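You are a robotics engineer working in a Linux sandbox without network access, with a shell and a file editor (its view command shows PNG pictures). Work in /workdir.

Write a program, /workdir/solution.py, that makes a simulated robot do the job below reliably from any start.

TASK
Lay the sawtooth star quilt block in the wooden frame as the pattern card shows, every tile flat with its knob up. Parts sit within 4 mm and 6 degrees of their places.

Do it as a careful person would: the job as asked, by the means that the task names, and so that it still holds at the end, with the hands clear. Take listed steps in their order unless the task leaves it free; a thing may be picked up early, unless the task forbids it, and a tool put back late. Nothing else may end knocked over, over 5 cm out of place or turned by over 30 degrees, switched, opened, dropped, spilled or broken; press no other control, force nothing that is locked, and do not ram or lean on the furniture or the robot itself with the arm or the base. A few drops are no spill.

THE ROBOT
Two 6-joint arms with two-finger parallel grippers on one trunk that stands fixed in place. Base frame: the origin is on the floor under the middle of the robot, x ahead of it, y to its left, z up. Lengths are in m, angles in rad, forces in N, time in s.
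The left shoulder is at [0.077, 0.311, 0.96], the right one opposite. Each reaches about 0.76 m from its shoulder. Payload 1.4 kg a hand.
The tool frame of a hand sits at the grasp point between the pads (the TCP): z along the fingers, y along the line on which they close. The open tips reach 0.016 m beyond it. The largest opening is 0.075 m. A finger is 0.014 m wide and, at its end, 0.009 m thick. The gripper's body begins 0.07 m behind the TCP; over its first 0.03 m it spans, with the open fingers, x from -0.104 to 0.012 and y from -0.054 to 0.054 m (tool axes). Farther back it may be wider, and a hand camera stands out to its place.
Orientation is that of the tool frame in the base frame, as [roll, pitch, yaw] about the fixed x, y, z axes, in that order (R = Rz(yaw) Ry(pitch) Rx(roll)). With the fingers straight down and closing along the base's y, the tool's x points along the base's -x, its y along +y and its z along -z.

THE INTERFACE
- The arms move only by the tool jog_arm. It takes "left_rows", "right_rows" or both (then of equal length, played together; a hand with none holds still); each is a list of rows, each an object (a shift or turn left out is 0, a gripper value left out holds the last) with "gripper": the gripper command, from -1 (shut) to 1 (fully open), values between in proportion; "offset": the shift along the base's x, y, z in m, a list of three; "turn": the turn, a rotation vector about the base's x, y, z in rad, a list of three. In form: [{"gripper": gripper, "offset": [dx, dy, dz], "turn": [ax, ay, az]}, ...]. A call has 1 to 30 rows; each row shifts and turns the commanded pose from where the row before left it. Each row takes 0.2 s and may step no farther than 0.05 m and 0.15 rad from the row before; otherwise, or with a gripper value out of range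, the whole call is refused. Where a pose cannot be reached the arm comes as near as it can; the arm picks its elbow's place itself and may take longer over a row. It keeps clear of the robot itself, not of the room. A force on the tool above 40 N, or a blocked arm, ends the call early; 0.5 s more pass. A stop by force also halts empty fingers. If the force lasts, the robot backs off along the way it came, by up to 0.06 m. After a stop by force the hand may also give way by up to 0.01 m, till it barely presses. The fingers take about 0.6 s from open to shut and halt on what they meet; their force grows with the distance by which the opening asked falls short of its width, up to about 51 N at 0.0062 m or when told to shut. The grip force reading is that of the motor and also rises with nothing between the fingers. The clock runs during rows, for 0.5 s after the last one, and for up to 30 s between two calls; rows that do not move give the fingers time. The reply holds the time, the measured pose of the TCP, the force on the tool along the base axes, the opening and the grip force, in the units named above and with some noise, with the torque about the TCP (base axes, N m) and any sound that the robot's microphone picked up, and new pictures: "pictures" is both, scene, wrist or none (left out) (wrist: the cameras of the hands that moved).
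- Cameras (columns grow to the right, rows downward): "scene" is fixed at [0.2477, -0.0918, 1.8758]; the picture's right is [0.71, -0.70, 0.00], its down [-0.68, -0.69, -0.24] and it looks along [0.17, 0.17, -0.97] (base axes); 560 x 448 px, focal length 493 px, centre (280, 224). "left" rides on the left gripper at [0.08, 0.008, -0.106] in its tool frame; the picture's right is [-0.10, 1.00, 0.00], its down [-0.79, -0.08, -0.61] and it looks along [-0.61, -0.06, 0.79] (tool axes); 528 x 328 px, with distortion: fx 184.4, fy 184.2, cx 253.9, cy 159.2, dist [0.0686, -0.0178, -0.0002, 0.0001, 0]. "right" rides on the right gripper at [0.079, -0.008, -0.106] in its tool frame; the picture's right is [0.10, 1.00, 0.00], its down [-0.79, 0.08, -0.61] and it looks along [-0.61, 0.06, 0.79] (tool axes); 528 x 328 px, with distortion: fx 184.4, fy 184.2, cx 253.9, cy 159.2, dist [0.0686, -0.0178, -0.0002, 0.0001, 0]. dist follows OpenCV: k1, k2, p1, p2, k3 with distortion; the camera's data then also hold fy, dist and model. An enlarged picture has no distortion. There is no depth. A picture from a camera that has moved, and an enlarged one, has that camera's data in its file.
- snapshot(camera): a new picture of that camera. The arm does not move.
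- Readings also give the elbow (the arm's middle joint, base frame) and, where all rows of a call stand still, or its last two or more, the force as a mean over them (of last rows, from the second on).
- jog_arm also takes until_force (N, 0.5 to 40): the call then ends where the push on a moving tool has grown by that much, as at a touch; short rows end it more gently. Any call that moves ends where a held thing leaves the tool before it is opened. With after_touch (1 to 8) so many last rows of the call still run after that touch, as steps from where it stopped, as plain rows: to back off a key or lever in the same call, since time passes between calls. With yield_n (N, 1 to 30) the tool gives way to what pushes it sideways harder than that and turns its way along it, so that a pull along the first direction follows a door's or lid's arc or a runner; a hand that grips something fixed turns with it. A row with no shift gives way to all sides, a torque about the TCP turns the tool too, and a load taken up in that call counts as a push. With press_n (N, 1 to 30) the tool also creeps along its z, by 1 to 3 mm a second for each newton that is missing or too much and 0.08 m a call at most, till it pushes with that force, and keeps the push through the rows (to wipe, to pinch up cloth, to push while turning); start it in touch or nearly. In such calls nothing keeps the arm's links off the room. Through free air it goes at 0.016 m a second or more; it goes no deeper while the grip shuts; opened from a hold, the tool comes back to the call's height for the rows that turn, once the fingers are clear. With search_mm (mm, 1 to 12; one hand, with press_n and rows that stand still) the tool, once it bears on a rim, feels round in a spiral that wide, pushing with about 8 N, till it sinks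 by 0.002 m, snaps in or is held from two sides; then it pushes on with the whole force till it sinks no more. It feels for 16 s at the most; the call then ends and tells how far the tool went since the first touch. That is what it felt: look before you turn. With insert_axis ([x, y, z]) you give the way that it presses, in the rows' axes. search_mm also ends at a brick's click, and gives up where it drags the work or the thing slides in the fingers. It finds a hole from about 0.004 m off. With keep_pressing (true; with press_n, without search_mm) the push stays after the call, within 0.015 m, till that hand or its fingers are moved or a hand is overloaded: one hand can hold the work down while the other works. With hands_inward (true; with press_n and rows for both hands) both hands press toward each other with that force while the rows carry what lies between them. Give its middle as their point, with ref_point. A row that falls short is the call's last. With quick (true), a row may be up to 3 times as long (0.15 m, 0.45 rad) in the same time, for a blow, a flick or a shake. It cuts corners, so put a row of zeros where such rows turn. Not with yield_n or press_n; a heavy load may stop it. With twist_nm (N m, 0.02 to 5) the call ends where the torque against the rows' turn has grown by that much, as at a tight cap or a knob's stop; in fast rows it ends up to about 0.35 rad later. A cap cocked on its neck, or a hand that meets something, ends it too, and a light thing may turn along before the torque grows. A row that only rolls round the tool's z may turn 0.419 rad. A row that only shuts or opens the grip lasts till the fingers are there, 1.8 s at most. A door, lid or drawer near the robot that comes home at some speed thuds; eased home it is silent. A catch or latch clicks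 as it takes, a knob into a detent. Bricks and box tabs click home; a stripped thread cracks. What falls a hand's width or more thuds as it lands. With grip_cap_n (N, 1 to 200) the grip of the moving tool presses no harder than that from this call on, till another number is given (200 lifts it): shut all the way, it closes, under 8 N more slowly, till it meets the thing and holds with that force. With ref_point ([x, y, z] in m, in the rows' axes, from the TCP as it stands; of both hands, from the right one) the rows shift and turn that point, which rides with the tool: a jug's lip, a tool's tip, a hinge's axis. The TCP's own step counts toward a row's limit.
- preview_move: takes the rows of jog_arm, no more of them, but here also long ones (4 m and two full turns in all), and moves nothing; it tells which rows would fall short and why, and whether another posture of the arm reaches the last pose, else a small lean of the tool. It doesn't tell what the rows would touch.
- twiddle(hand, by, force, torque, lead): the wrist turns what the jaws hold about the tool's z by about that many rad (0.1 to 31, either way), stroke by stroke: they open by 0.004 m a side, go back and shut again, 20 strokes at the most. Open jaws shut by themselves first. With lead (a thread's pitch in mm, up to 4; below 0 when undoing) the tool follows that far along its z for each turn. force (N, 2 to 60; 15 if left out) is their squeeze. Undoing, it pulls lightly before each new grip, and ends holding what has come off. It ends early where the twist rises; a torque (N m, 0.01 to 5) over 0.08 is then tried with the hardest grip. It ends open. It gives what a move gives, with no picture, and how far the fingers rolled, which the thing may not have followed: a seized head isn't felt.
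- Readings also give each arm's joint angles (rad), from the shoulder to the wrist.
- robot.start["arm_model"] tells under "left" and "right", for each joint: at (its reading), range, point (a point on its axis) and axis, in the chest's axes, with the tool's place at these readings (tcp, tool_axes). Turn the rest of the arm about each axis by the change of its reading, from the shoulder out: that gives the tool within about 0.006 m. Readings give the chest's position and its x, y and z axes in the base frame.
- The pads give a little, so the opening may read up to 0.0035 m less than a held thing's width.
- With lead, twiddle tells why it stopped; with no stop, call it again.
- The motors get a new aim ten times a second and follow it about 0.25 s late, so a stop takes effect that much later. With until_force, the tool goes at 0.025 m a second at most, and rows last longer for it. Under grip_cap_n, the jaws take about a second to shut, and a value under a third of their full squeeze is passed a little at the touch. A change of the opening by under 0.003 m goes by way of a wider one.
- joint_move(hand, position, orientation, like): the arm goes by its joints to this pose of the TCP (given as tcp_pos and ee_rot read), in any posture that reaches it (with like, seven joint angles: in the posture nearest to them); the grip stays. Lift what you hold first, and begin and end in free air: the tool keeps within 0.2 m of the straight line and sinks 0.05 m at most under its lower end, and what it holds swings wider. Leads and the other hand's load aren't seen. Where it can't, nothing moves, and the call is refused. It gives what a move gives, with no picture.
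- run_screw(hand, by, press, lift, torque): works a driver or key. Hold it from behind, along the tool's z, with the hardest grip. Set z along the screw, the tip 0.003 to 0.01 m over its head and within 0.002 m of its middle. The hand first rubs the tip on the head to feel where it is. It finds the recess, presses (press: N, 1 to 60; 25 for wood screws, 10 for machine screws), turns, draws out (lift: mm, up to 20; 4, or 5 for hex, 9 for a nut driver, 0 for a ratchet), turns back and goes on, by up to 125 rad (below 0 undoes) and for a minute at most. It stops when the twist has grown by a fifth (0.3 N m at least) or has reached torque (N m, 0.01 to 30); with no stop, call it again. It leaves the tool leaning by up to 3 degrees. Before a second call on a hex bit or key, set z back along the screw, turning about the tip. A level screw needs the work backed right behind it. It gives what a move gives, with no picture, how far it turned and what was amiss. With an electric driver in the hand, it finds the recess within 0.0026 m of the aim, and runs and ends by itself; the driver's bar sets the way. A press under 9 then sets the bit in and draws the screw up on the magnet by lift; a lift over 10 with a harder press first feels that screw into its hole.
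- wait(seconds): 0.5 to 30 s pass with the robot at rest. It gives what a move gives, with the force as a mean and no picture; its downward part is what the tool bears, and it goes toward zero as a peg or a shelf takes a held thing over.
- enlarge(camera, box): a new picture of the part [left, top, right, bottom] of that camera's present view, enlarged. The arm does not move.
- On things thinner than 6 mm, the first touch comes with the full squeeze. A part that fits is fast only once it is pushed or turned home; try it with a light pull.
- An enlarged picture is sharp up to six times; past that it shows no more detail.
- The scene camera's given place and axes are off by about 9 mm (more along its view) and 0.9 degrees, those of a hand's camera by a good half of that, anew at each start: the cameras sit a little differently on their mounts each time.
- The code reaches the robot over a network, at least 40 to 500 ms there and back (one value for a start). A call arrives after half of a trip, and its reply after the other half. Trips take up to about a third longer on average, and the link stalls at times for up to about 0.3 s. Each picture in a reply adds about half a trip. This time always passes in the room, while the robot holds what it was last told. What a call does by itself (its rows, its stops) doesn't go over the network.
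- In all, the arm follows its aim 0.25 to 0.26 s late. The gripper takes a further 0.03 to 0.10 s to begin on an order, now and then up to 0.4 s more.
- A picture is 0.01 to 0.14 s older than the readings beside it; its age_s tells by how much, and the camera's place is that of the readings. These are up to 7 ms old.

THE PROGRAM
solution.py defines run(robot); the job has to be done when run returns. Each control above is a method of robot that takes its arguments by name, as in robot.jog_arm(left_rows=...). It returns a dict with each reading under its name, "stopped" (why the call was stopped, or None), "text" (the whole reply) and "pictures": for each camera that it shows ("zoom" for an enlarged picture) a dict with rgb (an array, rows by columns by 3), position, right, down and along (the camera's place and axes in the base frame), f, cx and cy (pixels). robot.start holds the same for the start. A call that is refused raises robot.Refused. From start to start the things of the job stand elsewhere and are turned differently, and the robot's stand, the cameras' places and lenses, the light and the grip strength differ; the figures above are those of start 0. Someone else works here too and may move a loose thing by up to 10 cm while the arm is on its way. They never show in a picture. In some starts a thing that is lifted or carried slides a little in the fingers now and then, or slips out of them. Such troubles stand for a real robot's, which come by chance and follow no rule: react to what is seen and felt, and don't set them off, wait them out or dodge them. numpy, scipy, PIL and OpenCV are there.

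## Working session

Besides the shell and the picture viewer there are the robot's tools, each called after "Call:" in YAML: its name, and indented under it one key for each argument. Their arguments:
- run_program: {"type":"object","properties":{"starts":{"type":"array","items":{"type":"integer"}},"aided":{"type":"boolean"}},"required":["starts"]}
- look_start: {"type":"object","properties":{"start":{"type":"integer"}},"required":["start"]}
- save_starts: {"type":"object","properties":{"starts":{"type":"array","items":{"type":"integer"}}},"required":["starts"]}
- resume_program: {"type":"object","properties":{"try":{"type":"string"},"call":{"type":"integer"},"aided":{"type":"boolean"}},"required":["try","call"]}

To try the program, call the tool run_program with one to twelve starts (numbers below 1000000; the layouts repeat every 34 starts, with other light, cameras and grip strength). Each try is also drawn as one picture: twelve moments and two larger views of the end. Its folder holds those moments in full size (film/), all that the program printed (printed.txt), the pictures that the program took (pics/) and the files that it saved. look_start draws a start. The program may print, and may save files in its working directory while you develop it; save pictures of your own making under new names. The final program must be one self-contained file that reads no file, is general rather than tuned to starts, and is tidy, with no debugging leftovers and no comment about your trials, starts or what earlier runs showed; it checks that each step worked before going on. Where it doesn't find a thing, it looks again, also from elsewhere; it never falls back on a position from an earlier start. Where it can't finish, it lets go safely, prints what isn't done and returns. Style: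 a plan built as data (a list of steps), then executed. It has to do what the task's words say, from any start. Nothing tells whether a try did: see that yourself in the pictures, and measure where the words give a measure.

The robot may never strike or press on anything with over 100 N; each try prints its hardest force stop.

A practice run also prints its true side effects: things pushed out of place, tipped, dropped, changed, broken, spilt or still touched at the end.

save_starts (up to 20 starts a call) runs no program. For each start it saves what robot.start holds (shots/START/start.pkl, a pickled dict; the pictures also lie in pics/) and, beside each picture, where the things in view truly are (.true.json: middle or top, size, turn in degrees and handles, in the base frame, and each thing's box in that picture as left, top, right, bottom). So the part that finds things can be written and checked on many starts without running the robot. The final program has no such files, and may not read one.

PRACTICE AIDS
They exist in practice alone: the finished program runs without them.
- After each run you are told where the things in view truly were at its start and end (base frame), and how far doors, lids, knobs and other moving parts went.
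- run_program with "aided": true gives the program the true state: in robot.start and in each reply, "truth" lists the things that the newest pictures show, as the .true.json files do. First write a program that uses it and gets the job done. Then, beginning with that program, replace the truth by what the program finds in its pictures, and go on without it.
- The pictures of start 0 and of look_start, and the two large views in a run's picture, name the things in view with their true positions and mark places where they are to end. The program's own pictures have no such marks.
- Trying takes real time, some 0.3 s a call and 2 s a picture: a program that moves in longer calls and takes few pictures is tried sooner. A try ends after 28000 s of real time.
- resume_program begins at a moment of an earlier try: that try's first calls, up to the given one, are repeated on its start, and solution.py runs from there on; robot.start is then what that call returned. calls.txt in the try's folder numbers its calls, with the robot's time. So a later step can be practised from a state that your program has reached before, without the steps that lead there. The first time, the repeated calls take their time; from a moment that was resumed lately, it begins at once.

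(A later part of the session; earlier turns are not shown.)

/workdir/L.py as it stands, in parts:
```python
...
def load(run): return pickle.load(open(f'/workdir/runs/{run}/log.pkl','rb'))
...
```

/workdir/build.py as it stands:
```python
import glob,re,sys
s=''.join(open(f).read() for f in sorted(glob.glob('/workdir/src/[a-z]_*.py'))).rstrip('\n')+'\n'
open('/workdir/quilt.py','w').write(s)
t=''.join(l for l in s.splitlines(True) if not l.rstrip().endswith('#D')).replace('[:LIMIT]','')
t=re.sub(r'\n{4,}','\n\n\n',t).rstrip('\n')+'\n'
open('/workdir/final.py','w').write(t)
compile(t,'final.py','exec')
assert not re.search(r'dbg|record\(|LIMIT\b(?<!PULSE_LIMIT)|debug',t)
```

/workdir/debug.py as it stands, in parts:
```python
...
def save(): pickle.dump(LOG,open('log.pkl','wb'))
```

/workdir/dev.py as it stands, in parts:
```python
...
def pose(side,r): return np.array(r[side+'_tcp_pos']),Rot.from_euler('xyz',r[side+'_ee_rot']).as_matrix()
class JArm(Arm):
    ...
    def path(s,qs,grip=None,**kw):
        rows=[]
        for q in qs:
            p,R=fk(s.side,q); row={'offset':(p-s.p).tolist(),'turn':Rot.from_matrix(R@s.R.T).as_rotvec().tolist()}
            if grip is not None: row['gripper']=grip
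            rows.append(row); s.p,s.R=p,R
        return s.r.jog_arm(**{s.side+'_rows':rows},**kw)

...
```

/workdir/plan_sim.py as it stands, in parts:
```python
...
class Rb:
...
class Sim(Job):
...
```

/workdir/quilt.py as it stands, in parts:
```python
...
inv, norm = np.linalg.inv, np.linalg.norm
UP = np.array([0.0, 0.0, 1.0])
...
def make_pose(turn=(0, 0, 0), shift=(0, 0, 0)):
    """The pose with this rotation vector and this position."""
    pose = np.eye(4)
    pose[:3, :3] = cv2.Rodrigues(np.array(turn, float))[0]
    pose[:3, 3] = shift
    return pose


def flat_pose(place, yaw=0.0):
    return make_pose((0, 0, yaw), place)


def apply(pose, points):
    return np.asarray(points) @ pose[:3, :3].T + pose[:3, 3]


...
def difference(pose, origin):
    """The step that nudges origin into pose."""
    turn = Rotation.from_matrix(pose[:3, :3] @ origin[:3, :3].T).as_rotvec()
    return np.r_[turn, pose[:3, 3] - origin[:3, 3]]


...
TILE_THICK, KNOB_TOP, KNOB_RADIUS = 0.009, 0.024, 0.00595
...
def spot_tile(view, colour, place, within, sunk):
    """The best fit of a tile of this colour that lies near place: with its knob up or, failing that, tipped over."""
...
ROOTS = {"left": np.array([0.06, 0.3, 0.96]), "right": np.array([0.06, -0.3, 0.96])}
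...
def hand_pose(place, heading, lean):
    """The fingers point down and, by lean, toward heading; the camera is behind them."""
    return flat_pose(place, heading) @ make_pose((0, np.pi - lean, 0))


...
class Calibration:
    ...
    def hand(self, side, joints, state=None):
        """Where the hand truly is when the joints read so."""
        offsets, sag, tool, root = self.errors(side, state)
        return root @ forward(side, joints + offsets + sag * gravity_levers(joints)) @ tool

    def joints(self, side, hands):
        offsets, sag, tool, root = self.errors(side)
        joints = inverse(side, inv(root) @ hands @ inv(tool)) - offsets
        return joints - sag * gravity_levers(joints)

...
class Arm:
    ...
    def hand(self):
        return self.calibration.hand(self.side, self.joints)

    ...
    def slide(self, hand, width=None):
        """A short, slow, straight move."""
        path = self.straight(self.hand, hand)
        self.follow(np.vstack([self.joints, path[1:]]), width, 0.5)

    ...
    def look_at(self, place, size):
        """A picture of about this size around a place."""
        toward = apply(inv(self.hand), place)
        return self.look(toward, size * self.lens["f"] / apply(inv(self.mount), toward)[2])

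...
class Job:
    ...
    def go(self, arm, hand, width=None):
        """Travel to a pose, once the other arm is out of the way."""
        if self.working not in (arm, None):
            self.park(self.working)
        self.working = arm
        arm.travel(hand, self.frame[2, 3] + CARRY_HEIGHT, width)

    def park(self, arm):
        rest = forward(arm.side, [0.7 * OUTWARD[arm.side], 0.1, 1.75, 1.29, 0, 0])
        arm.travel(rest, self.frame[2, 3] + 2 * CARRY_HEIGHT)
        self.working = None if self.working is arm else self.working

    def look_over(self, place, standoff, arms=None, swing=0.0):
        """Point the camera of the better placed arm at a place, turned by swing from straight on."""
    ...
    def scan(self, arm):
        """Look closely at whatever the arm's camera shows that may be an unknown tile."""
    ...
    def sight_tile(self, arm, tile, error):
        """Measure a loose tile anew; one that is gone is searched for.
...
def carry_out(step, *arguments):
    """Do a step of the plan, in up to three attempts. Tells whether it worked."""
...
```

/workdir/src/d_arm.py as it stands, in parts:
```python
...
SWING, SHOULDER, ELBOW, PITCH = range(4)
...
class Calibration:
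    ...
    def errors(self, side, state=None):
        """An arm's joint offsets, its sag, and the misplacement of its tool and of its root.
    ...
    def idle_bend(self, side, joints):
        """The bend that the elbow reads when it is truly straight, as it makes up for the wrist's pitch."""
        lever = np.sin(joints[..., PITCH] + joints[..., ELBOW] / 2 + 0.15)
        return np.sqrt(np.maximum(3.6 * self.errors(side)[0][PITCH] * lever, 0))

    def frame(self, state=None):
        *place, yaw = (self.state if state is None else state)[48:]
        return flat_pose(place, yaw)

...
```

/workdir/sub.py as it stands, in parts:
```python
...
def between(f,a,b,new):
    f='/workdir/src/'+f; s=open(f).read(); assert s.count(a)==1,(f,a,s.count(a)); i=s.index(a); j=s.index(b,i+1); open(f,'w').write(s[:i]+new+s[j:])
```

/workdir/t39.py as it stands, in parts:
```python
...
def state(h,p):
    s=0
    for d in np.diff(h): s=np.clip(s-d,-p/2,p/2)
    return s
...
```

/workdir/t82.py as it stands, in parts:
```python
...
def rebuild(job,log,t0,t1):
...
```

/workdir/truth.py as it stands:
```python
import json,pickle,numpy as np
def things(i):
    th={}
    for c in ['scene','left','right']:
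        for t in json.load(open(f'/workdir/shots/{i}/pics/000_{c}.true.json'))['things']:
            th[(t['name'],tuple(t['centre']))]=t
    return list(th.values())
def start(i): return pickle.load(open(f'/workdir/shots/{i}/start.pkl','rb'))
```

```bash
cd /workdir && python3 build.py && cat > e10.txt <<'E'

def run(robot):
    job = Job(robot)
    left = job.arms[0]
    for step in [*[(job.park, arm) for arm in job.arms], (job.calibrate, left), (job.read_card,)]:
        carry_out(*step)
    dbg("state", job.calibration.state[:24] * 1000)
    arm = job.look_over((0.68, 0.05, 0.745), 0.2, [left])
    job.scan(arm)
    tile = min((t for t in job.tiles if t.colour == "blue"), key=lambda t: norm(t.pose[:2, 3] - [0.735, 0.051]))
    def show(tag):
        r = job.link.readings
        text = [l[:150] for l in r["text"].splitlines() if "reach" in l or "stop" in l]
        view = left.look_at(apply(tile.pose, UP * TILE_THICK), 0.2)
        fit = spot_tile(view, "blue", tile.pose[:3, 3], 0.05, False)
        dbg(tag, "aim", left.aim[1:4], "q", left.joints[1:4], "read", np.array(r["left_joint angles"])[[1, 3, 4]], "elb", r["left_elbow"][2], "F", np.array(r["left_ft_force"]), "tcp", 1000 * left.hand[:3, 3], "sup %.2f" % fit.support, 1000 * difference(fit.pose, tile.pose), text)
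    x, y, _ = tile.pose[:3, 3] - ROOTS["left"]
    heading = np.arctan2(y, x)
    out = np.array([np.cos(heading), np.sin(heading), 0])
    try:
        for lean, roll in ((66, -np.pi / 2), (60, -np.pi / 2), (66, np.pi / 2)):
            base = lambda: flat_pose(apply(tile.pose, UP * KNOB_TOP), heading) @ hand_pose((0, 0, 0), 0, np.radians(lean)) @ make_pose((0, 0, roll), -UP * 0.016)
            job.go(left, make_pose(shift=UP * 0.06 - out * 0.06) @ base(), 0.0)
            job.sight_tile(left, tile, 0.015)
            for back in (0.04, 0.03, 0.02, 0.015, 0.01, 0.005, 0.0, -0.005, -0.01, 0.03):
                try:
                    left.slide(make_pose(shift=UP * 0.06 - out * back) @ base())
                except Trouble as t:
                    dbg("TROUBLE", t)
                show("air %d %.0f" % (lean, 1000 * back))
    finally:
        save()
    job.park(left)
E
cat quilt.py e10.txt > solution.py
```

```text
(no output)
```

Call:
run_program:
  starts: [94]

```text
start 94: the program ran to its end; ended at 152 s after 118 calls; force stops 0; side effects: none; picture: runs/030_start94/film.png
truly, at the start (base frame, m): quilt block frame middle [0.52, -0.09, 0.755], turned -90.0 degrees; square tile middle [0.371, -0.138, 0.758], turned 82.0 degrees; square tile middle [0.774, -0.264, 0.752], turned 87.0 degrees; square tile middle [0.557, 0.247, 0.76], turned 134.0 degrees; square tile middle [0.547, -0.285, 0.76], turned 5.0 degrees; large triangle tile middle [0.54, 0.095, 0.76], turned 164.0 degrees; large triangle tile middle [0.381, -0.418, 0.761], turned -63.0 degrees; large triangle tile middle [0.735, 0.051, 0.752], turned 130.0 degrees; large triangle tile middle [0.651, -0.365, 0.76], turned 94.0 degrees; small triangle tile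 middle [0.353, 0.172, 0.751], turned -151.0 degrees; small triangle tile middle [0.751, -0.12, 0.752], turned 110.0 degrees; small triangle tile middle [0.668, -0.155, 0.76], turned 162.0 degrees; small triangle tile middle [0.739, -0.425, 0.752], turned 6.0 degrees; small triangle tile middle [0.536, -0.449, 0.757], turned -22.0 degrees; small triangle tile middle [0.369, 0.013, 0.758], turned -173.0 degrees; small triangle tile middle [0.474, -0.285, 0.76], turned 72.0 degrees
truly, at the end (base frame, m): quilt block frame middle [0.52, -0.09, 0.755], turned -90.0 degrees; square tile middle [0.371, -0.138, 0.758], turned 82.0 degrees; square tile middle [0.774, -0.264, 0.752], turned 87.0 degrees; square tile middle [0.557, 0.247, 0.76], turned 134.0 degrees; square tile middle [0.547, -0.285, 0.76], turned 5.0 degrees; large triangle tile middle [0.54, 0.095, 0.76], turned 164.0 degrees; large triangle tile middle [0.381, -0.418, 0.761], turned -63.0 degrees; large triangle tile middle [0.735, 0.051, 0.752], turned 130.0 degrees; large triangle tile middle [0.651, -0.365, 0.76], turned 94.0 degrees; small triangle tile middle [0.353, 0.172, 0.751], turned -151.0 degrees; small triangle tile middle [0.751, -0.12, 0.752], turned 110.0 degrees; small triangle tile middle [0.668, -0.155, 0.76], turned 162.0 degrees; small triangle tile middle [0.739, -0.425, 0.752], turned 6.0 degrees; small triangle tile middle [0.536, -0.449, 0.757], turned -22.0 degrees; small triangle tile middle [0.369, 0.013, 0.758], turned -173.0 degrees; small triangle tile middle [0.474, -0.285, 0.76], turned 72.0 degrees
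```

```bash
cd /workdir && grep -E "air|state|STOP|TROUBLE" runs/030_start94/dbg.txt | cut -c8-260
```

```text
v9 state [  -0.04    0.3    -0.8  -108.24   59.97  -90.66    0.      0.79   -7.79   -6.2     0.      0.      4.11    1.77   -0.27    0.15   -0.22   -0.15    8.43    1.6    -0.2    -0.01    0.01    0.17]
v15 air 66 40 aim [ 1.21  1.16 -0.25] q [ 1.18  1.18 -0.26] read [ 1.18  1.18 -0.26] elb 1.061 F [-3.5  0.9  1.1] tcp [688.91  79.31 828.23] sup 0.78 [-1.16 -0.08  6.26  1.93  3.72 -0.28] []
v16 air 66 30 aim [ 1.25  1.07 -0.2 ] q [ 1.22  1.1  -0.22] read [ 1.22  1.1  -0.22] elb 1.050 F [-4.5  1.4  1.6] tcp [697.63  75.48 827.56] sup 0.84 [ 1.94  0.43  3.09  2.09  3.   -0.39] []
v17 air 66 20 aim [ 1.3   0.97 -0.15] q [ 1.27  1.   -0.17] read [ 1.27  1.   -0.17] elb 1.037 F [-4.3  2.   0.1] tcp [707.51  73.25 828.48] sup 0.83 [ 0.65  1.76  7.75  2.9   3.46 -0.13] []
v18 air 66 15 aim [ 1.33  0.92 -0.12] q [ 1.3   0.93 -0.13] read [ 1.3   0.93 -0.13] elb 1.028 F [-4.5 -0.6  1.1] tcp [713.31  70.62 830.22] sup 0.84 [-0.32  1.85  2.05  3.14  2.36  0.09] []
v19 air 66 10 aim [ 1.36  0.86 -0.09] q [ 1.32  0.89 -0.11] read [ 1.32  0.89 -0.11] elb 1.021 F [-5.2  0.6  1.3] tcp [717.35  70.08 828.01] sup 0.84 [ 0.47 -0.05  6.73  4.74  3.04 -0.12] []
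v20 air 66 5 aim [ 1.39  0.8  -0.05] q [ 1.36  0.81 -0.07] read [ 1.36  0.81 -0.07] elb 1.017 F [-5.   2.1  0.8] tcp [722.46  67.14 828.75] sup 0.83 [ 1.4  -0.41  2.83  5.76  1.81 -0.06] []
v21 air 66 0 aim [ 1.42  0.72 -0.01] q [ 1.39  0.75 -0.04] read [ 1.39  0.75 -0.04] elb 1.009 F [-4.8  1.8  1.8] tcp [726.77  66.6  828.84] sup 0.83 [ 0.06  0.55  7.61  7.73  2.07 -0.32] []
v22 air 66 -5 aim [1.46 0.64 0.03] q [1.43 0.65 0.01] read [1.43 0.65 0.01] elb 0.996 F [-3.8  0.5  0. ] tcp [732.95  64.14 833.02] sup 0.84 [-0.08  0.58  2.04 10.72  0.7  -0.37] []
v23 air 66 -10 aim [1.51 0.53 0.09] q [1.52 0.52 0.1 ] read [1.52 0.52 0.1 ] elb 0.976 F [-2.3  1.1  0.3] tcp [733.64  64.15 811.21] sup 0.82 [ 19.52  77.17   8.39  -4.52   5.37 -37.35] []
v23 STOP left stopped in row 5 (left hand): the arm was blocked; the commanded pose is now the measured one [] [-0.25  1.15  1.15 -0.28 -0.15 -1.45]
v23 TROUBLE the left arm was stopped: stopped in row 5 (left hand): the arm was blocked; the commanded pose is now the measured one
v24 air 66 30 aim [ 1.15  1.15 -0.28] q [ 1.15  1.15 -0.28] read [ 1.15  1.15 -0.28] elb 1.067 F [-4.3  0.2  1.1] tcp [699.24  72.79 866.6 ] sup 0.00 [ -168.39   454.3  -1727.91    26.59   -56.16    32.55] ['stops so far: 1', 'stopped in row 5 (left han
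v26 air 60 40 aim [ 1.21  1.06 -0.03] q [ 1.18  1.08 -0.06] read [ 1.18  1.08 -0.06] elb 1.063 F [-4.1  1.   0.8] tcp [690.03  80.19 829.23] sup 0.85 [-1.23  2.26 -3.43  0.99 -0.98 -0.32] ['stops so far: 1']
v27 air 60 30 aim [1.26 0.96 0.02] q [ 1.23  0.98 -0.01] read [ 1.23  0.98 -0.  ] elb 1.047 F [-4.1  1.1  0.8] tcp [701.03  79.61 829.61] sup 0.83 [ 1.44  2.2   2.64  2.44  0.32 -0.21] ['stops so far: 1']
v28 air 60 20 aim [1.31 0.84 0.08] q [1.28 0.87 0.05] read [1.28 0.87 0.04] elb 1.036 F [-6.4  1.5  1.9] tcp [710.13  75.9  830.49] sup 0.82 [ 0.28  3.01 -4.4   3.56 -1.43 -0.  ] ['stops so far: 1']
v29 air 60 15 aim [1.35 0.78 0.11] q [1.32 0.79 0.09] read [1.32 0.79 0.09] elb 1.023 F [-5.9  1.7  1. ] tcp [715.85  75.13 829.89] sup 0.83 [ 2.29  1.53  0.87  5.91 -0.57 -0.72] ['stops so far: 1']
v30 air 60 10 aim [1.38 0.7  0.15] q [1.35 0.74 0.11] read [1.35 0.73 0.11] elb 1.020 F [-4.4  0.8  0.6] tcp [719.11  72.21 831.76] sup 0.83 [-0.09  3.91 -1.44  6.25 -1.65 -0.01] ['stops so far: 1']
v31 air 60 5 aim [1.43 0.61 0.2 ] q [1.39 0.64 0.16] read [1.39 0.64 0.16] elb 1.008 F [-4.1  2.8  1.2] tcp [725.43  70.76 833.94] sup 0.84 [ 1.36  3.08  2.05 10.59 -1.9  -0.16] ['stops so far: 1']
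v32 air 60 0 aim [1.48 0.49 0.26] q [1.47 0.5  0.25] read [1.48 0.5  0.25] elb 0.984 F [ 0.5 -0.2  0.1] tcp [726.29  68.86 820.39] sup 0.84 [ 12.09  52.19  -4.7    0.53   0.05 -24.81] ['stops so far: 1']
v33 air 60 -5 aim [1.57 0.32 0.35] q [1.59 0.36 0.35] read [1.59 0.34 0.35] elb 0.953 F [ 2.7 -0.1 -1. ] tcp [720.48  71.03 784.67] sup 0.82 [ 23.93 107.42   0.62  -6.73   2.68 -51.93] ['stops so far: 1']
v34 air 60 -10 aim [1.51 0.34 0.3 ] q [1.54 0.35 0.32] read [1.54 0.35 0.32] elb 0.970 F [ 3.2 -0.3 -0.8] tcp [731.9   68.34 825.38] sup 0.82 [ 12.62  42.23   2.17  25.19  -5.41 -22.5 ] ['stops so far: 1']
v34 STOP left stopped in row 5 (left hand): the arm was blocked; the commanded pose is now the measured one [] [-0.24  1.15  1.05 -0.09 -0.14 -1.44]
v34 TROUBLE the left arm was stopped: stopped in row 5 (left hand): the arm was blocked; the commanded pose is now the measured one
v35 air 60 30 aim [ 1.15  1.05 -0.09] q [ 1.15  1.05 -0.09] read [ 1.15  1.05 -0.09] elb 1.065 F [-4.3  1.2  0.5] tcp [702.62  77.08 869.45] sup 0.43 [1235.9  2158.35 1071.92  -35.02   33.9     3.5 ] ['stops so far: 2', 'stopped in row 5 (left hand): th
v37 air 66 40 aim [ 1.21  1.17 -0.26] q [ 1.18  1.2  -0.29] read [ 1.18  1.2  -0.29] elb 1.061 F [-3.8  2.4  0.8] tcp [689.63  81.06 827.82] sup 0.87 [ 0.55  1.54 -2.    0.44 -1.41 -0.85] ['stops so far: 2']
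v38 air 66 30 aim [ 1.25  1.08 -0.21] q [ 1.22  1.11 -0.24] read [ 1.22  1.11 -0.24] elb 1.053 F [-3.9  2.3  1.9] tcp [699.45  77.46 828.53] sup 0.87 [ 5.21 -0.15 -0.33  0.99 -0.51 -0.74] ['stops so far: 2']
v39 air 66 20 aim [ 1.3   0.98 -0.16] q [ 1.27  1.01 -0.19] read [ 1.26  1.01 -0.19] elb 1.040 F [-3.3  1.2  0.6] tcp [708.61  74.34 827.6 ] sup 0.88 [ 2.33  0.14 -1.93  1.65 -1.58 -0.94] ['stops so far: 2']
v40 air 66 15 aim [ 1.32  0.93 -0.13] q [ 1.29  0.96 -0.16] read [ 1.29  0.96 -0.16] elb 1.034 F [-3.7  1.6  0.2] tcp [713.31  73.27 828.42] sup 0.88 [ 4.37  0.32  0.44  2.19 -1.02 -0.84] ['stops so far: 2']
v41 air 66 10 aim [ 1.35  0.87 -0.1 ] q [ 1.32  0.9  -0.13] read [ 1.32  0.9  -0.13] elb 1.027 F [-5.3  1.7  1.1] tcp [718.45  70.18 828.11] sup 0.87 [ 3.82 -1.77 -2.68  3.17 -2.29 -0.89] ['stops so far: 2']
v42 air 66 5 aim [ 1.38  0.81 -0.07] q [ 1.35  0.83 -0.09] read [ 1.35  0.83 -0.09] elb 1.020 F [-4.2  2.8  1.2] tcp [723.43  69.34 828.51] sup 0.88 [ 6.84 -2.66  4.39  4.35 -1.23 -0.85] ['stops so far: 2']
v43 air 66 0 aim [ 1.42  0.74 -0.03] q [ 1.38  0.76 -0.06] read [ 1.38  0.77 -0.06] elb 1.011 F [-4.2  2.   0.7] tcp [727.93  67.35 828.42] sup 0.88 [ 2.83  0.35 -2.18  5.67 -3.2  -1.15] ['stops so far: 2']
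v44 air 66 -5 aim [1.45 0.65 0.01] q [ 1.42  0.66 -0.01] read [ 1.42  0.66 -0.01] elb 0.999 F [-1.6  1.1  0.8] tcp [735.51  64.82 837.34] sup 0.90 [ 3.14  1.96 -0.36  7.53 -3.38 -1.23] ['stops so far: 2']
v44 STOP left stopped in row 4 (left hand): the arm was blocked; the commanded pose is now the measured one [] [-0.39  1.5   0.51  0.07 -0.01  1.63]
v45 air 66 -10 aim [1.5  0.51 0.07] q [1.5  0.51 0.07] read [1.49 0.51 0.07] elb 0.980 F [ 1.5 -1.  -0.5] tcp [741.51  62.2  837.03] sup 0.88 [ 2.8  -2.99 -1.42 14.29 -6.63  0.3 ] ['stops so far: 3', 'stopped in row 4 (left hand): the arm was blocked; t
v45 STOP left stopped in row 6 (left hand): the arm was blocked; the commanded pose is now the measured one [] [-0.39  1.16  1.16 -0.3  -0.01  1.63]
v45 TROUBLE the left arm was stopped: stopped in row 6 (left hand): the arm was blocked; the commanded pose is now the measured one
v46 air 66 30 aim [ 1.16  1.16 -0.3 ] q [ 1.16  1.16 -0.3 ] read [ 1.16  1.16 -0.3 ] elb 1.066 F [-2.6  1.3  1.6] tcp [702.25  77.78 865.38] sup 0.00 [ 131.66  415.94 -441.08   27.08   36.72  -53.28] ['stops so far: 4', 'stopped in row 6 (left hand): th
```

```bash
cd /workdir && grep -H "STOP" runs/02[3-9]*/dbg.txt | grep -v "start94" | sed -E 's/; the commanded pose is now the measured one//; s/runs\///; s/dbg.txt://' | cut -c1-190 | head -30; cat > t93.py <<'E'
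from plan_sim import *
from t82 import rebuild
import glob,os,pickle
for r in sorted(glob.glob('runs/02[4-9]*_start*')):
    if not os.path.exists(r+'/log.pkl'): continue
    log=pickle.load(open(r+'/log.pkl','rb'))
    if len(log['views'])<40: continue
    job=Sim(Rb(0)); job.log=[]
    for s in ROOTS:
        V=[d for d in log['views'] if d['side']==s and d['time']>60]
    sub={'views':log['views'][::4]}
    rebuild(job,sub,60,1e9)
    out=[]
    for s in ROOTS:
        e=[m['q'][2] for m in log['moves'] if m['side']==s]
        out.append('%s pitch %.3f min elbow %.2f n<.7: %d'%(s[0],job.calibration.errors(s)[0][3],min(e),sum(x<0.7 for x in e)))
    print(os.path.basename(r),' | '.join(out))
E
OMP_NUM_THREADS=1 timeout 550 python3 t93.py
```

```text
023_start13/ 815.5 v146 STOP right stopped in row 5 (right hand): the force on the tool passed its limit at 40 N (the readings are from after the stop) [] [ 0.28  1.18  1.11  0.03 -0.04 -1.5
025_start13/ 438.5 v77 STOP right stopped in row 5 (right hand): the force on the tool passed its limit at 40 N (the readings are from after the stop) [] [ 0.42  1.27  1.02 -0.08 -0.05 -1.5 
027_start53/ 158.9 v34 STOP right stopped in row 6 (right hand): the force on the tool passed its limit at 40 N (the readings are from after the stop) [] [ 0.48  1.06  1.26  0.03 -0.16 -1.35
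027_start53/ 757.9 v179 STOP left stopped in row 7 (left hand): the force on the tool passed its limit at 40 N (the readings are from after the stop) [] [-0.34  1.34  0.54  0.25 -0.19  0.19]
027_start53/ 793.7 v186 STOP left stopped in row 4 (left hand): the arm was blocked ['left hand out of reach, approached as far as the arm can: row 3 (row 3: the arm is stretched; short by 0
027_start53/ 815.2 v191 STOP left stopped in row 4 (left hand): the force on the tool passed its limit at 40 N (the readings are from after the stop) [] [-0.31  1.39  0.55  0.34 -0.37  0.39]
029_start53/1101.7 v267 STOP right stopped in row 9 (right hand): the held thing left the tool [] [ 0.01  0.67  1.54  0.87 -0.02  0.61]
024_start10 l pitch -0.022 min elbow 0.69 n<.7: 1 | r pitch 0.038 min elbow 0.75 n<.7: 0
024_start12 l pitch -0.001 min elbow 0.80 n<.7: 0 | r pitch -0.054 min elbow 0.68 n<.7: 1
024_start13 l pitch -0.055 min elbow 0.67 n<.7: 5 | r pitch -0.011 min elbow 0.60 n<.7: 3
024_start31 l pitch 0.017 min elbow 0.71 n<.7: 0 | r pitch 0.022 min elbow 0.55 n<.7: 5
024_start6 l pitch 0.009 min elbow 0.87 n<.7: 0 | r pitch -0.009 min elbow 0.80 n<.7: 0
024_start8 l pitch 0.068 min elbow 0.96 n<.7: 0 | r pitch 0.024 min elbow 0.91 n<.7: 0
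025_start13 l pitch -0.058 min elbow 0.69 n<.7: 1 | r pitch -0.013 min elbow 0.59 n<.7: 3
025_start14 l pitch 0.047 min elbow 0.95 n<.7: 0 | r pitch -0.021 min elbow 0.96 n<.7: 0
025_start17 l pitch 0.006 min elbow 1.10 n<.7: 0 | r pitch -0.008 min elbow 0.96 n<.7: 0
025_start20 l pitch 0.009 min elbow 0.89 n<.7: 0 | r pitch -0.053 min elbow 0.73 n<.7: 0
025_start24 l pitch -0.004 min elbow 0.66 n<.7: 2 | r pitch 0.014 min elbow 0.87 n<.7: 0
025_start26 l pitch -0.120 min elbow 0.91 n<.7: 0 | r pitch -0.015 min elbow 0.61 n<.7: 5
027_start35 l pitch -0.028 min elbow 1.07 n<.7: 0 | r pitch -0.002 min elbow 0.30 n<.7: 7
027_start36 l pitch -0.003 min elbow 0.96 n<.7: 0 | r pitch 0.046 min elbow 1.09 n<.7: 0
027_start38 l pitch -0.001 min elbow 0.95 n<.7: 0 | r pitch -0.007 min elbow 0.67 n<.7: 1
027_start43 l pitch -0.042 min elbow 0.79 n<.7: 0 | r pitch -0.012 min elbow 1.03 n<.7: 0
027_start45 l pitch -0.007 min elbow 0.88 n<.7: 0 | r pitch -0.042 min elbow 0.72 n<.7: 0
027_start53 l pitch 0.096 min elbow 0.43 n<.7: 20 | r pitch 0.066 min elbow 0.62 n<.7: 2
029_start49 l pitch 0.039 min elbow 1.03 n<.7: 0 | r pitch -0.003 min elbow 1.03 n<.7: 0
029_start50 l pitch -0.034 min elbow 1.06 n<.7: 0 | r pitch -0.013 min elbow 1.06 n<.7: 0
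029_start52 l pitch 0.015 min elbow 0.77 n<.7: 0 | r pitch -0.017 min elbow 0.24 n<.7: 7
029_start53 l pitch 0.097 min elbow 0.89 n<.7: 0 | r pitch 0.064 min elbow 0.68 n<.7: 1
029_start56 l pitch -0.023 min elbow 0.76 n<.7: 0 | r pitch 0.043 min elbow 0.91 n<.7: 0
029_start63 l pitch 0.082 min elbow 0.76 n<.7: 0 | r pitch 0.025 min elbow 0.87 n<.7: 0
029_start94 l pitch -0.119 min elbow 0.34 n<.7: 12 | r pitch -0.013 min elbow 0.57 n<.7: 3
```

```bash
cd /workdir && python3 - <<'E'
from sub import *
between('d_arm.py','    def idle_bend(self','    def frame(self, state','''    def idle_bend(self, side, joints):
        """The bend that the elbow keeps for making up for the wrist's pitch; with less, the hand strays far."""
        pitch = self.errors(side)[0][PITCH]
        lever = np.sin(joints[..., PITCH] + joints[..., ELBOW] / 2 + 0.15)
        return np.maximum(np.sqrt(np.maximum(3.6 * pitch * lever, 0)), -3.3 * pitch)

''')
E
python3 build.py && sed -i 's/025_start26/029_start94/' t82.py && OMP_NUM_THREADS=1 python3 t82.py; cat plan_sim.py | head -70
```

```text
[  -1.06   -0.15   -2.63 -108.97   54.65  -88.91    0.      4.97   -8.25   19.39    0.     -0.      4.01    0.85   -0.89    0.12    0.     -0.18    8.55   -2.35   -5.34   -0.6     0.44    2.13]
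[  0.57   0.52   0.27  -5.45  -8.37  -9.13   0.     0.32   2.1    1.29   0.    -0.    -0.55   0.16   0.01   0.19  -0.04   0.03  -2.23  -0.18   2.88   0.76  -0.54  -1.89 520.72 -88.91 744.3    6.34]
0 ['0: inf v0 25', '1: inf v0 25', '-1: inf v0 25']
3 ['0: inf v0 25', '1: inf v0 25', '-1: inf v0 25']
6 ['0: 10.0 v5 66', '1: inf v0 25', '-1: inf v0 25']
9 ['0: 8.3 v3 66', '1: inf v0 25', '-1: 8.9 v3 66']
12 ['0: 7.5 v3 66', '1: inf v0 25', '-1: 7.9 v3 66']
15 ['0: 5.8 v1 66', '1: inf v0 25', '-1: 6.8 v2 64']
18 ['0: 5.2 v1 66', '1: 8.4 v3 58', '-1: 5.9 v2 64']
21 ['0: 4.7 v1 64', '1: 7.6 v3 58', '-1: 5.4 v2 62']
24 ['0: 4.4 v1 62', '1: 7.1 v3 58', '-1: 4.9 v2 62']
27 ['0: 4.0 v1 62', '1: 5.9 v2 56', '-1: 4.5 v2 60']
grasp costs
0.66   0.7   0.9   1.2   1.6   2.5   3.9  99.0   2.5   1.9   1.5   1.3   1.3   1.3
0.68   1.0   1.2   1.8   2.6   3.8  99.0  99.0  99.0   3.1   2.3   2.0   2.0   2.0
0.7   1.3   1.8   2.8   4.0  99.0  99.0  99.0  99.0  99.0  99.0   3.5   3.4   3.6
0.72   2.1   2.7   4.4  99.0  99.0  99.0  99.0  99.0  99.0  99.0  99.0  99.0  99.0
# offline planning check on the true layouts: ideal picks and placements
import quilt as Q, sys, time
from quilt import *
from truth import things,start
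Q.dbg=lambda *a:None; Q.print=lambda *a:None
class Rb:
    def __init__(s,i): s.start=start(i)
rng=np.random.default_rng(0)
class Sim(Job):
    def survey(self,l=None): raise Trouble('survey')
    def pick(self,arm,tile,routes):
        hands=tile.pose@GRASPS; costs=self.way_cost(arm,tile,routes,hands)
        if not np.isfinite(costs.min()): raise Trouble('cannot get at %s %s'%(tile.colour,tile.pose[:3,3].round(3)))
        hand=hands.reshape(-1,4,4)[costs.argmin()]
        c=self.room(tile).cost(arm,hand[None])[0]
        q2=arm.joints_for(hand)[2]; self.log.append('%s%s%.0f/%.1f%s'%('P' if self.on_plate(tile.pose) else 'T',arm.side[0],np.degrees(np.pi-tilt_of(hand)),c,'*%.2f'%q2 if q2<.85 else '')); self.worst=max(self.worst,c)
        self.tiles.remove(tile); arm.tile=tile; arm.grip=squeezed(inv(nudged(hand,rng.normal(size=6)*[.015,.015,.03,.001,.001,.001]))@tile.pose); self.working=arm
        return self.on_plate(tile.pose)
    def set_down(self,arm,pose):
        c=self.room().cost(arm,(pose@inv(arm.grip))[None])[0]
        self.log[-1]+='>%s%.1f'%('P' if self.on_plate(pose) else 'T',c); self.worst=max(self.worst,c)
        arm.tile.pose=nudged(pose,rng.normal(size=6)*[0,0,.03,.002,.002,0]); self.tiles.append(arm.tile); arm.tile=arm.grip=None
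    def insert(self,arm,slot,goal):
        c=self.room().slot_cost(arm,(self.frame@goal@inv(arm.grip))[None])[0]
        hand=self.frame@goal@inv(arm.grip); q2=arm.joints_for(hand)[2]; self.minq=min(getattr(self,'minq',9),q2); self.maxlean=max(getattr(self,'maxlean',0),np.degrees(np.pi-tilt_of(hand))); self.log[-1]+='>S%.1f |'%c; self.worstslot=max(self.worstslot,c)
        slot.laid=make_pose(shift=slot.snug/2)@goal; arm.tile=arm.grip=None
    def look_over(self,*a,**k): return None
    def shove(self,tile,way):
        costs=self.room(tile).shove_costs(self.arms,tile.pose,way)
        arm=min(costs,key=costs.get)
        if not np.isfinite(costs[arm]): self.log.append('NO%d(%.0f %.0f)'%(way,*tile.pose[:2,3]*1000,)); return False
        H=shoves(arm,tile.pose,way); c=self.room(tile).shove_cost(arm,tile.pose,way); v,l=np.unravel_index(c.argmin(),c.shape); h=H[:,v,l]
        was=tile.pose[:3,3].copy()
        d=(0.7 if way else .9)*difference(h[2],h[1])*[0,0,0,1,1,0]
        if way: d=d/.7*1.05; rr=lambda p:norm((p-ROOTS[arm.side])[:2]); p=was+d[3:]; d[3:5]-=(rr(p)-rr(was)+.002)*(p-ROOTS[arm.side])[:2]/rr(p)
        new=nudged(tile.pose,d)
        lim=self.mat[0]+.18+.02
        if abs(new[1,3]-self.mat[1])<.35 and was[0]>=lim-.003 and new[0,3]<lim:
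            if way: new[0,3]=lim
            else: new=nudged(tile.pose,d*max(was[0]-lim,0)/-d[3])
        tile.caught=apart(new,tile.pose)<.0045
        tile.pose=new
        self.log.append('W%s%+d %.0f/%.1f(%.0f %.0f)'%(arm.side[0],way,np.degrees(SHOVE_LEANS[l]),c.min(),*was[:2]*1000))
        return True
def sim(i):
    job=Sim(Rb(i)); job.log=[]; job.worst=job.worstslot=0; T=things(i); F=[t for t in T if 'frame' in t['name']][0]
    job.calibration.state[48:52]=(*F['centre'][:2],0.748,(np.radians(F['yaw'])+np.pi/4)%(np.pi/2)-np.pi/4)
    import os; job.calibration.state[3],job.calibration.state[27]=map(float,os.environ.get('P','0,0').split(','))
    for s,c in zip(job.slots,['green']*4+['red']*4+['yellow']*4+['blue']*4): s.colour=c
    for t in T:
        if 'tile' in t['name']:
            c={'sq':'green','sm':'red','la':'blue'}[t['name'][:2]]
            if c=='red' and job.missing('red')<=job.missing('yellow'): c='yellow'
            job.tiles.append(Tile(c,flat_pose((*t['centre'][:2],t['centre'][2]-0.012),np.radians(t['yaw'])))); job.ground.append(t['centre'][:2])
    for c in KIND_OF:
        while job.missing(c)>0:
            sp=job.free_spots(Tile(c,None)); job.tiles.append(Tile(c,flat_pose(sp[rng.integers(1,len(sp))][0],rng.uniform(0,6))))
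    t0=time.time(); job.mat=F['centre']
    job.gather(); job.log.append('G%d'%sum(l[0]!='N' for l in job.log))
    for s in job.slots: job.lay(s)
    print(i,F['centre'][:2],'moves',sum(s.moves for s in job.slots),'left',sum(s.laid is None for s in job.slots),'worst %.1f slot %.1f q2 %.2f lean %.0f'%(job.worst,job.worstslot,job.minq,job.maxlean),'%.0fs'%(time.time()-t0)," ".join(list(dict.fromkeys(l for l in job.log if l[0] in "WNG" or "*" in l))[:44]),flush=True)
    return job
if __name__=='__main__':
    for i in map(int,sys.argv[1:]):
        job=sim(i)
        if len(sys.argv)==2: print(" ".join(job.log)[:1500])
```

```bash
cd /workdir && python3 - <<'E'
import glob,re,numpy as np
R=[]
for f in sorted(glob.glob('runs/02[4-9]*/dbg.txt')):
    c=None
    for l in open(f):
        m=re.search(r'shove (\w+) .*\{\} (-?\d) (\w+) ([\d.]+|inf)',l)
        if m: c=(int(m[2]),float(m[4]),m[3][0])
        m=re.search(r'SHOVED r (-?\d) ([\d.]+) ([\d.]+) \[(.*)\]',l)
        if m and c:
            d=np.array(m[4].split(),float); R.append((f[5:16],*c,float(m[2]),float(m[3])-float(m[2]),np.hypot(d[3],d[4])))
print(len(R))
for r in sorted(R,key=lambda r:-r[2])[:28]: print('%s way %d cost %.1f %s r %.0f dr %.0f moved %.0f'%r)
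E
```

```text
144
024_start13 way 0 cost 4.6 r r 722 dr -6 moved 6
025_start13 way 0 cost 4.1 r r 722 dr -6 moved 6
027_start53 way 1 cost 4.0 l r 751 dr 0 moved 39
024_start13 way -1 cost 3.8 r r 692 dr 3 moved 34
025_start26 way 0 cost 3.7 r r 707 dr -14 moved 14
025_start26 way 0 cost 3.7 r r 717 dr -14 moved 14
024_start13 way -1 cost 3.4 r r 712 dr -2 moved 36
025_start26 way 0 cost 3.3 r r 703 dr -13 moved 13
025_start13 way -1 cost 3.3 r r 709 dr -3 moved 35
025_start13 way 0 cost 3.3 r r 716 dr -5 moved 5
027_start53 way 0 cost 3.3 l r 750 dr -9 moved 9
024_start13 way 0 cost 3.3 r r 716 dr -3 moved 3
025_start26 way 0 cost 3.2 r r 674 dr -1 moved 1
024_start13 way 1 cost 3.2 l r 706 dr -1 moved 37
024_start13 way -1 cost 3.1 r r 673 dr 2 moved 34
025_start26 way 0 cost 3.1 r r 692 dr -8 moved 8
024_start13 way -1 cost 3.0 r r 668 dr 12 moved 39
025_start13 way 0 cost 3.0 r r 710 dr -1 moved 1
025_start13 way 0 cost 2.9 l r 708 dr -12 moved 12
029_start94 way 0 cost 2.9 r r 718 dr -15 moved 15
024_start13 way 0 cost 2.9 r r 710 dr -9 moved 9
025_start26 way -1 cost 2.9 r r 671 dr -51 moved 57
024_start13 way 0 cost 2.9 l r 709 dr -2 moved 3
024_start13 way 0 cost 2.9 l r 705 dr -11 moved 11
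029_start52 way 0 cost 2.8 r r 695 dr -14 moved 14
025_start13 way 0 cost 2.7 r r 705 dr -7 moved 7
024_start31 way 0 cost 2.6 r r 705 dr -11 moved 11
025_start26 way 0 cost 2.6 r r 684 dr -11 moved 11
```

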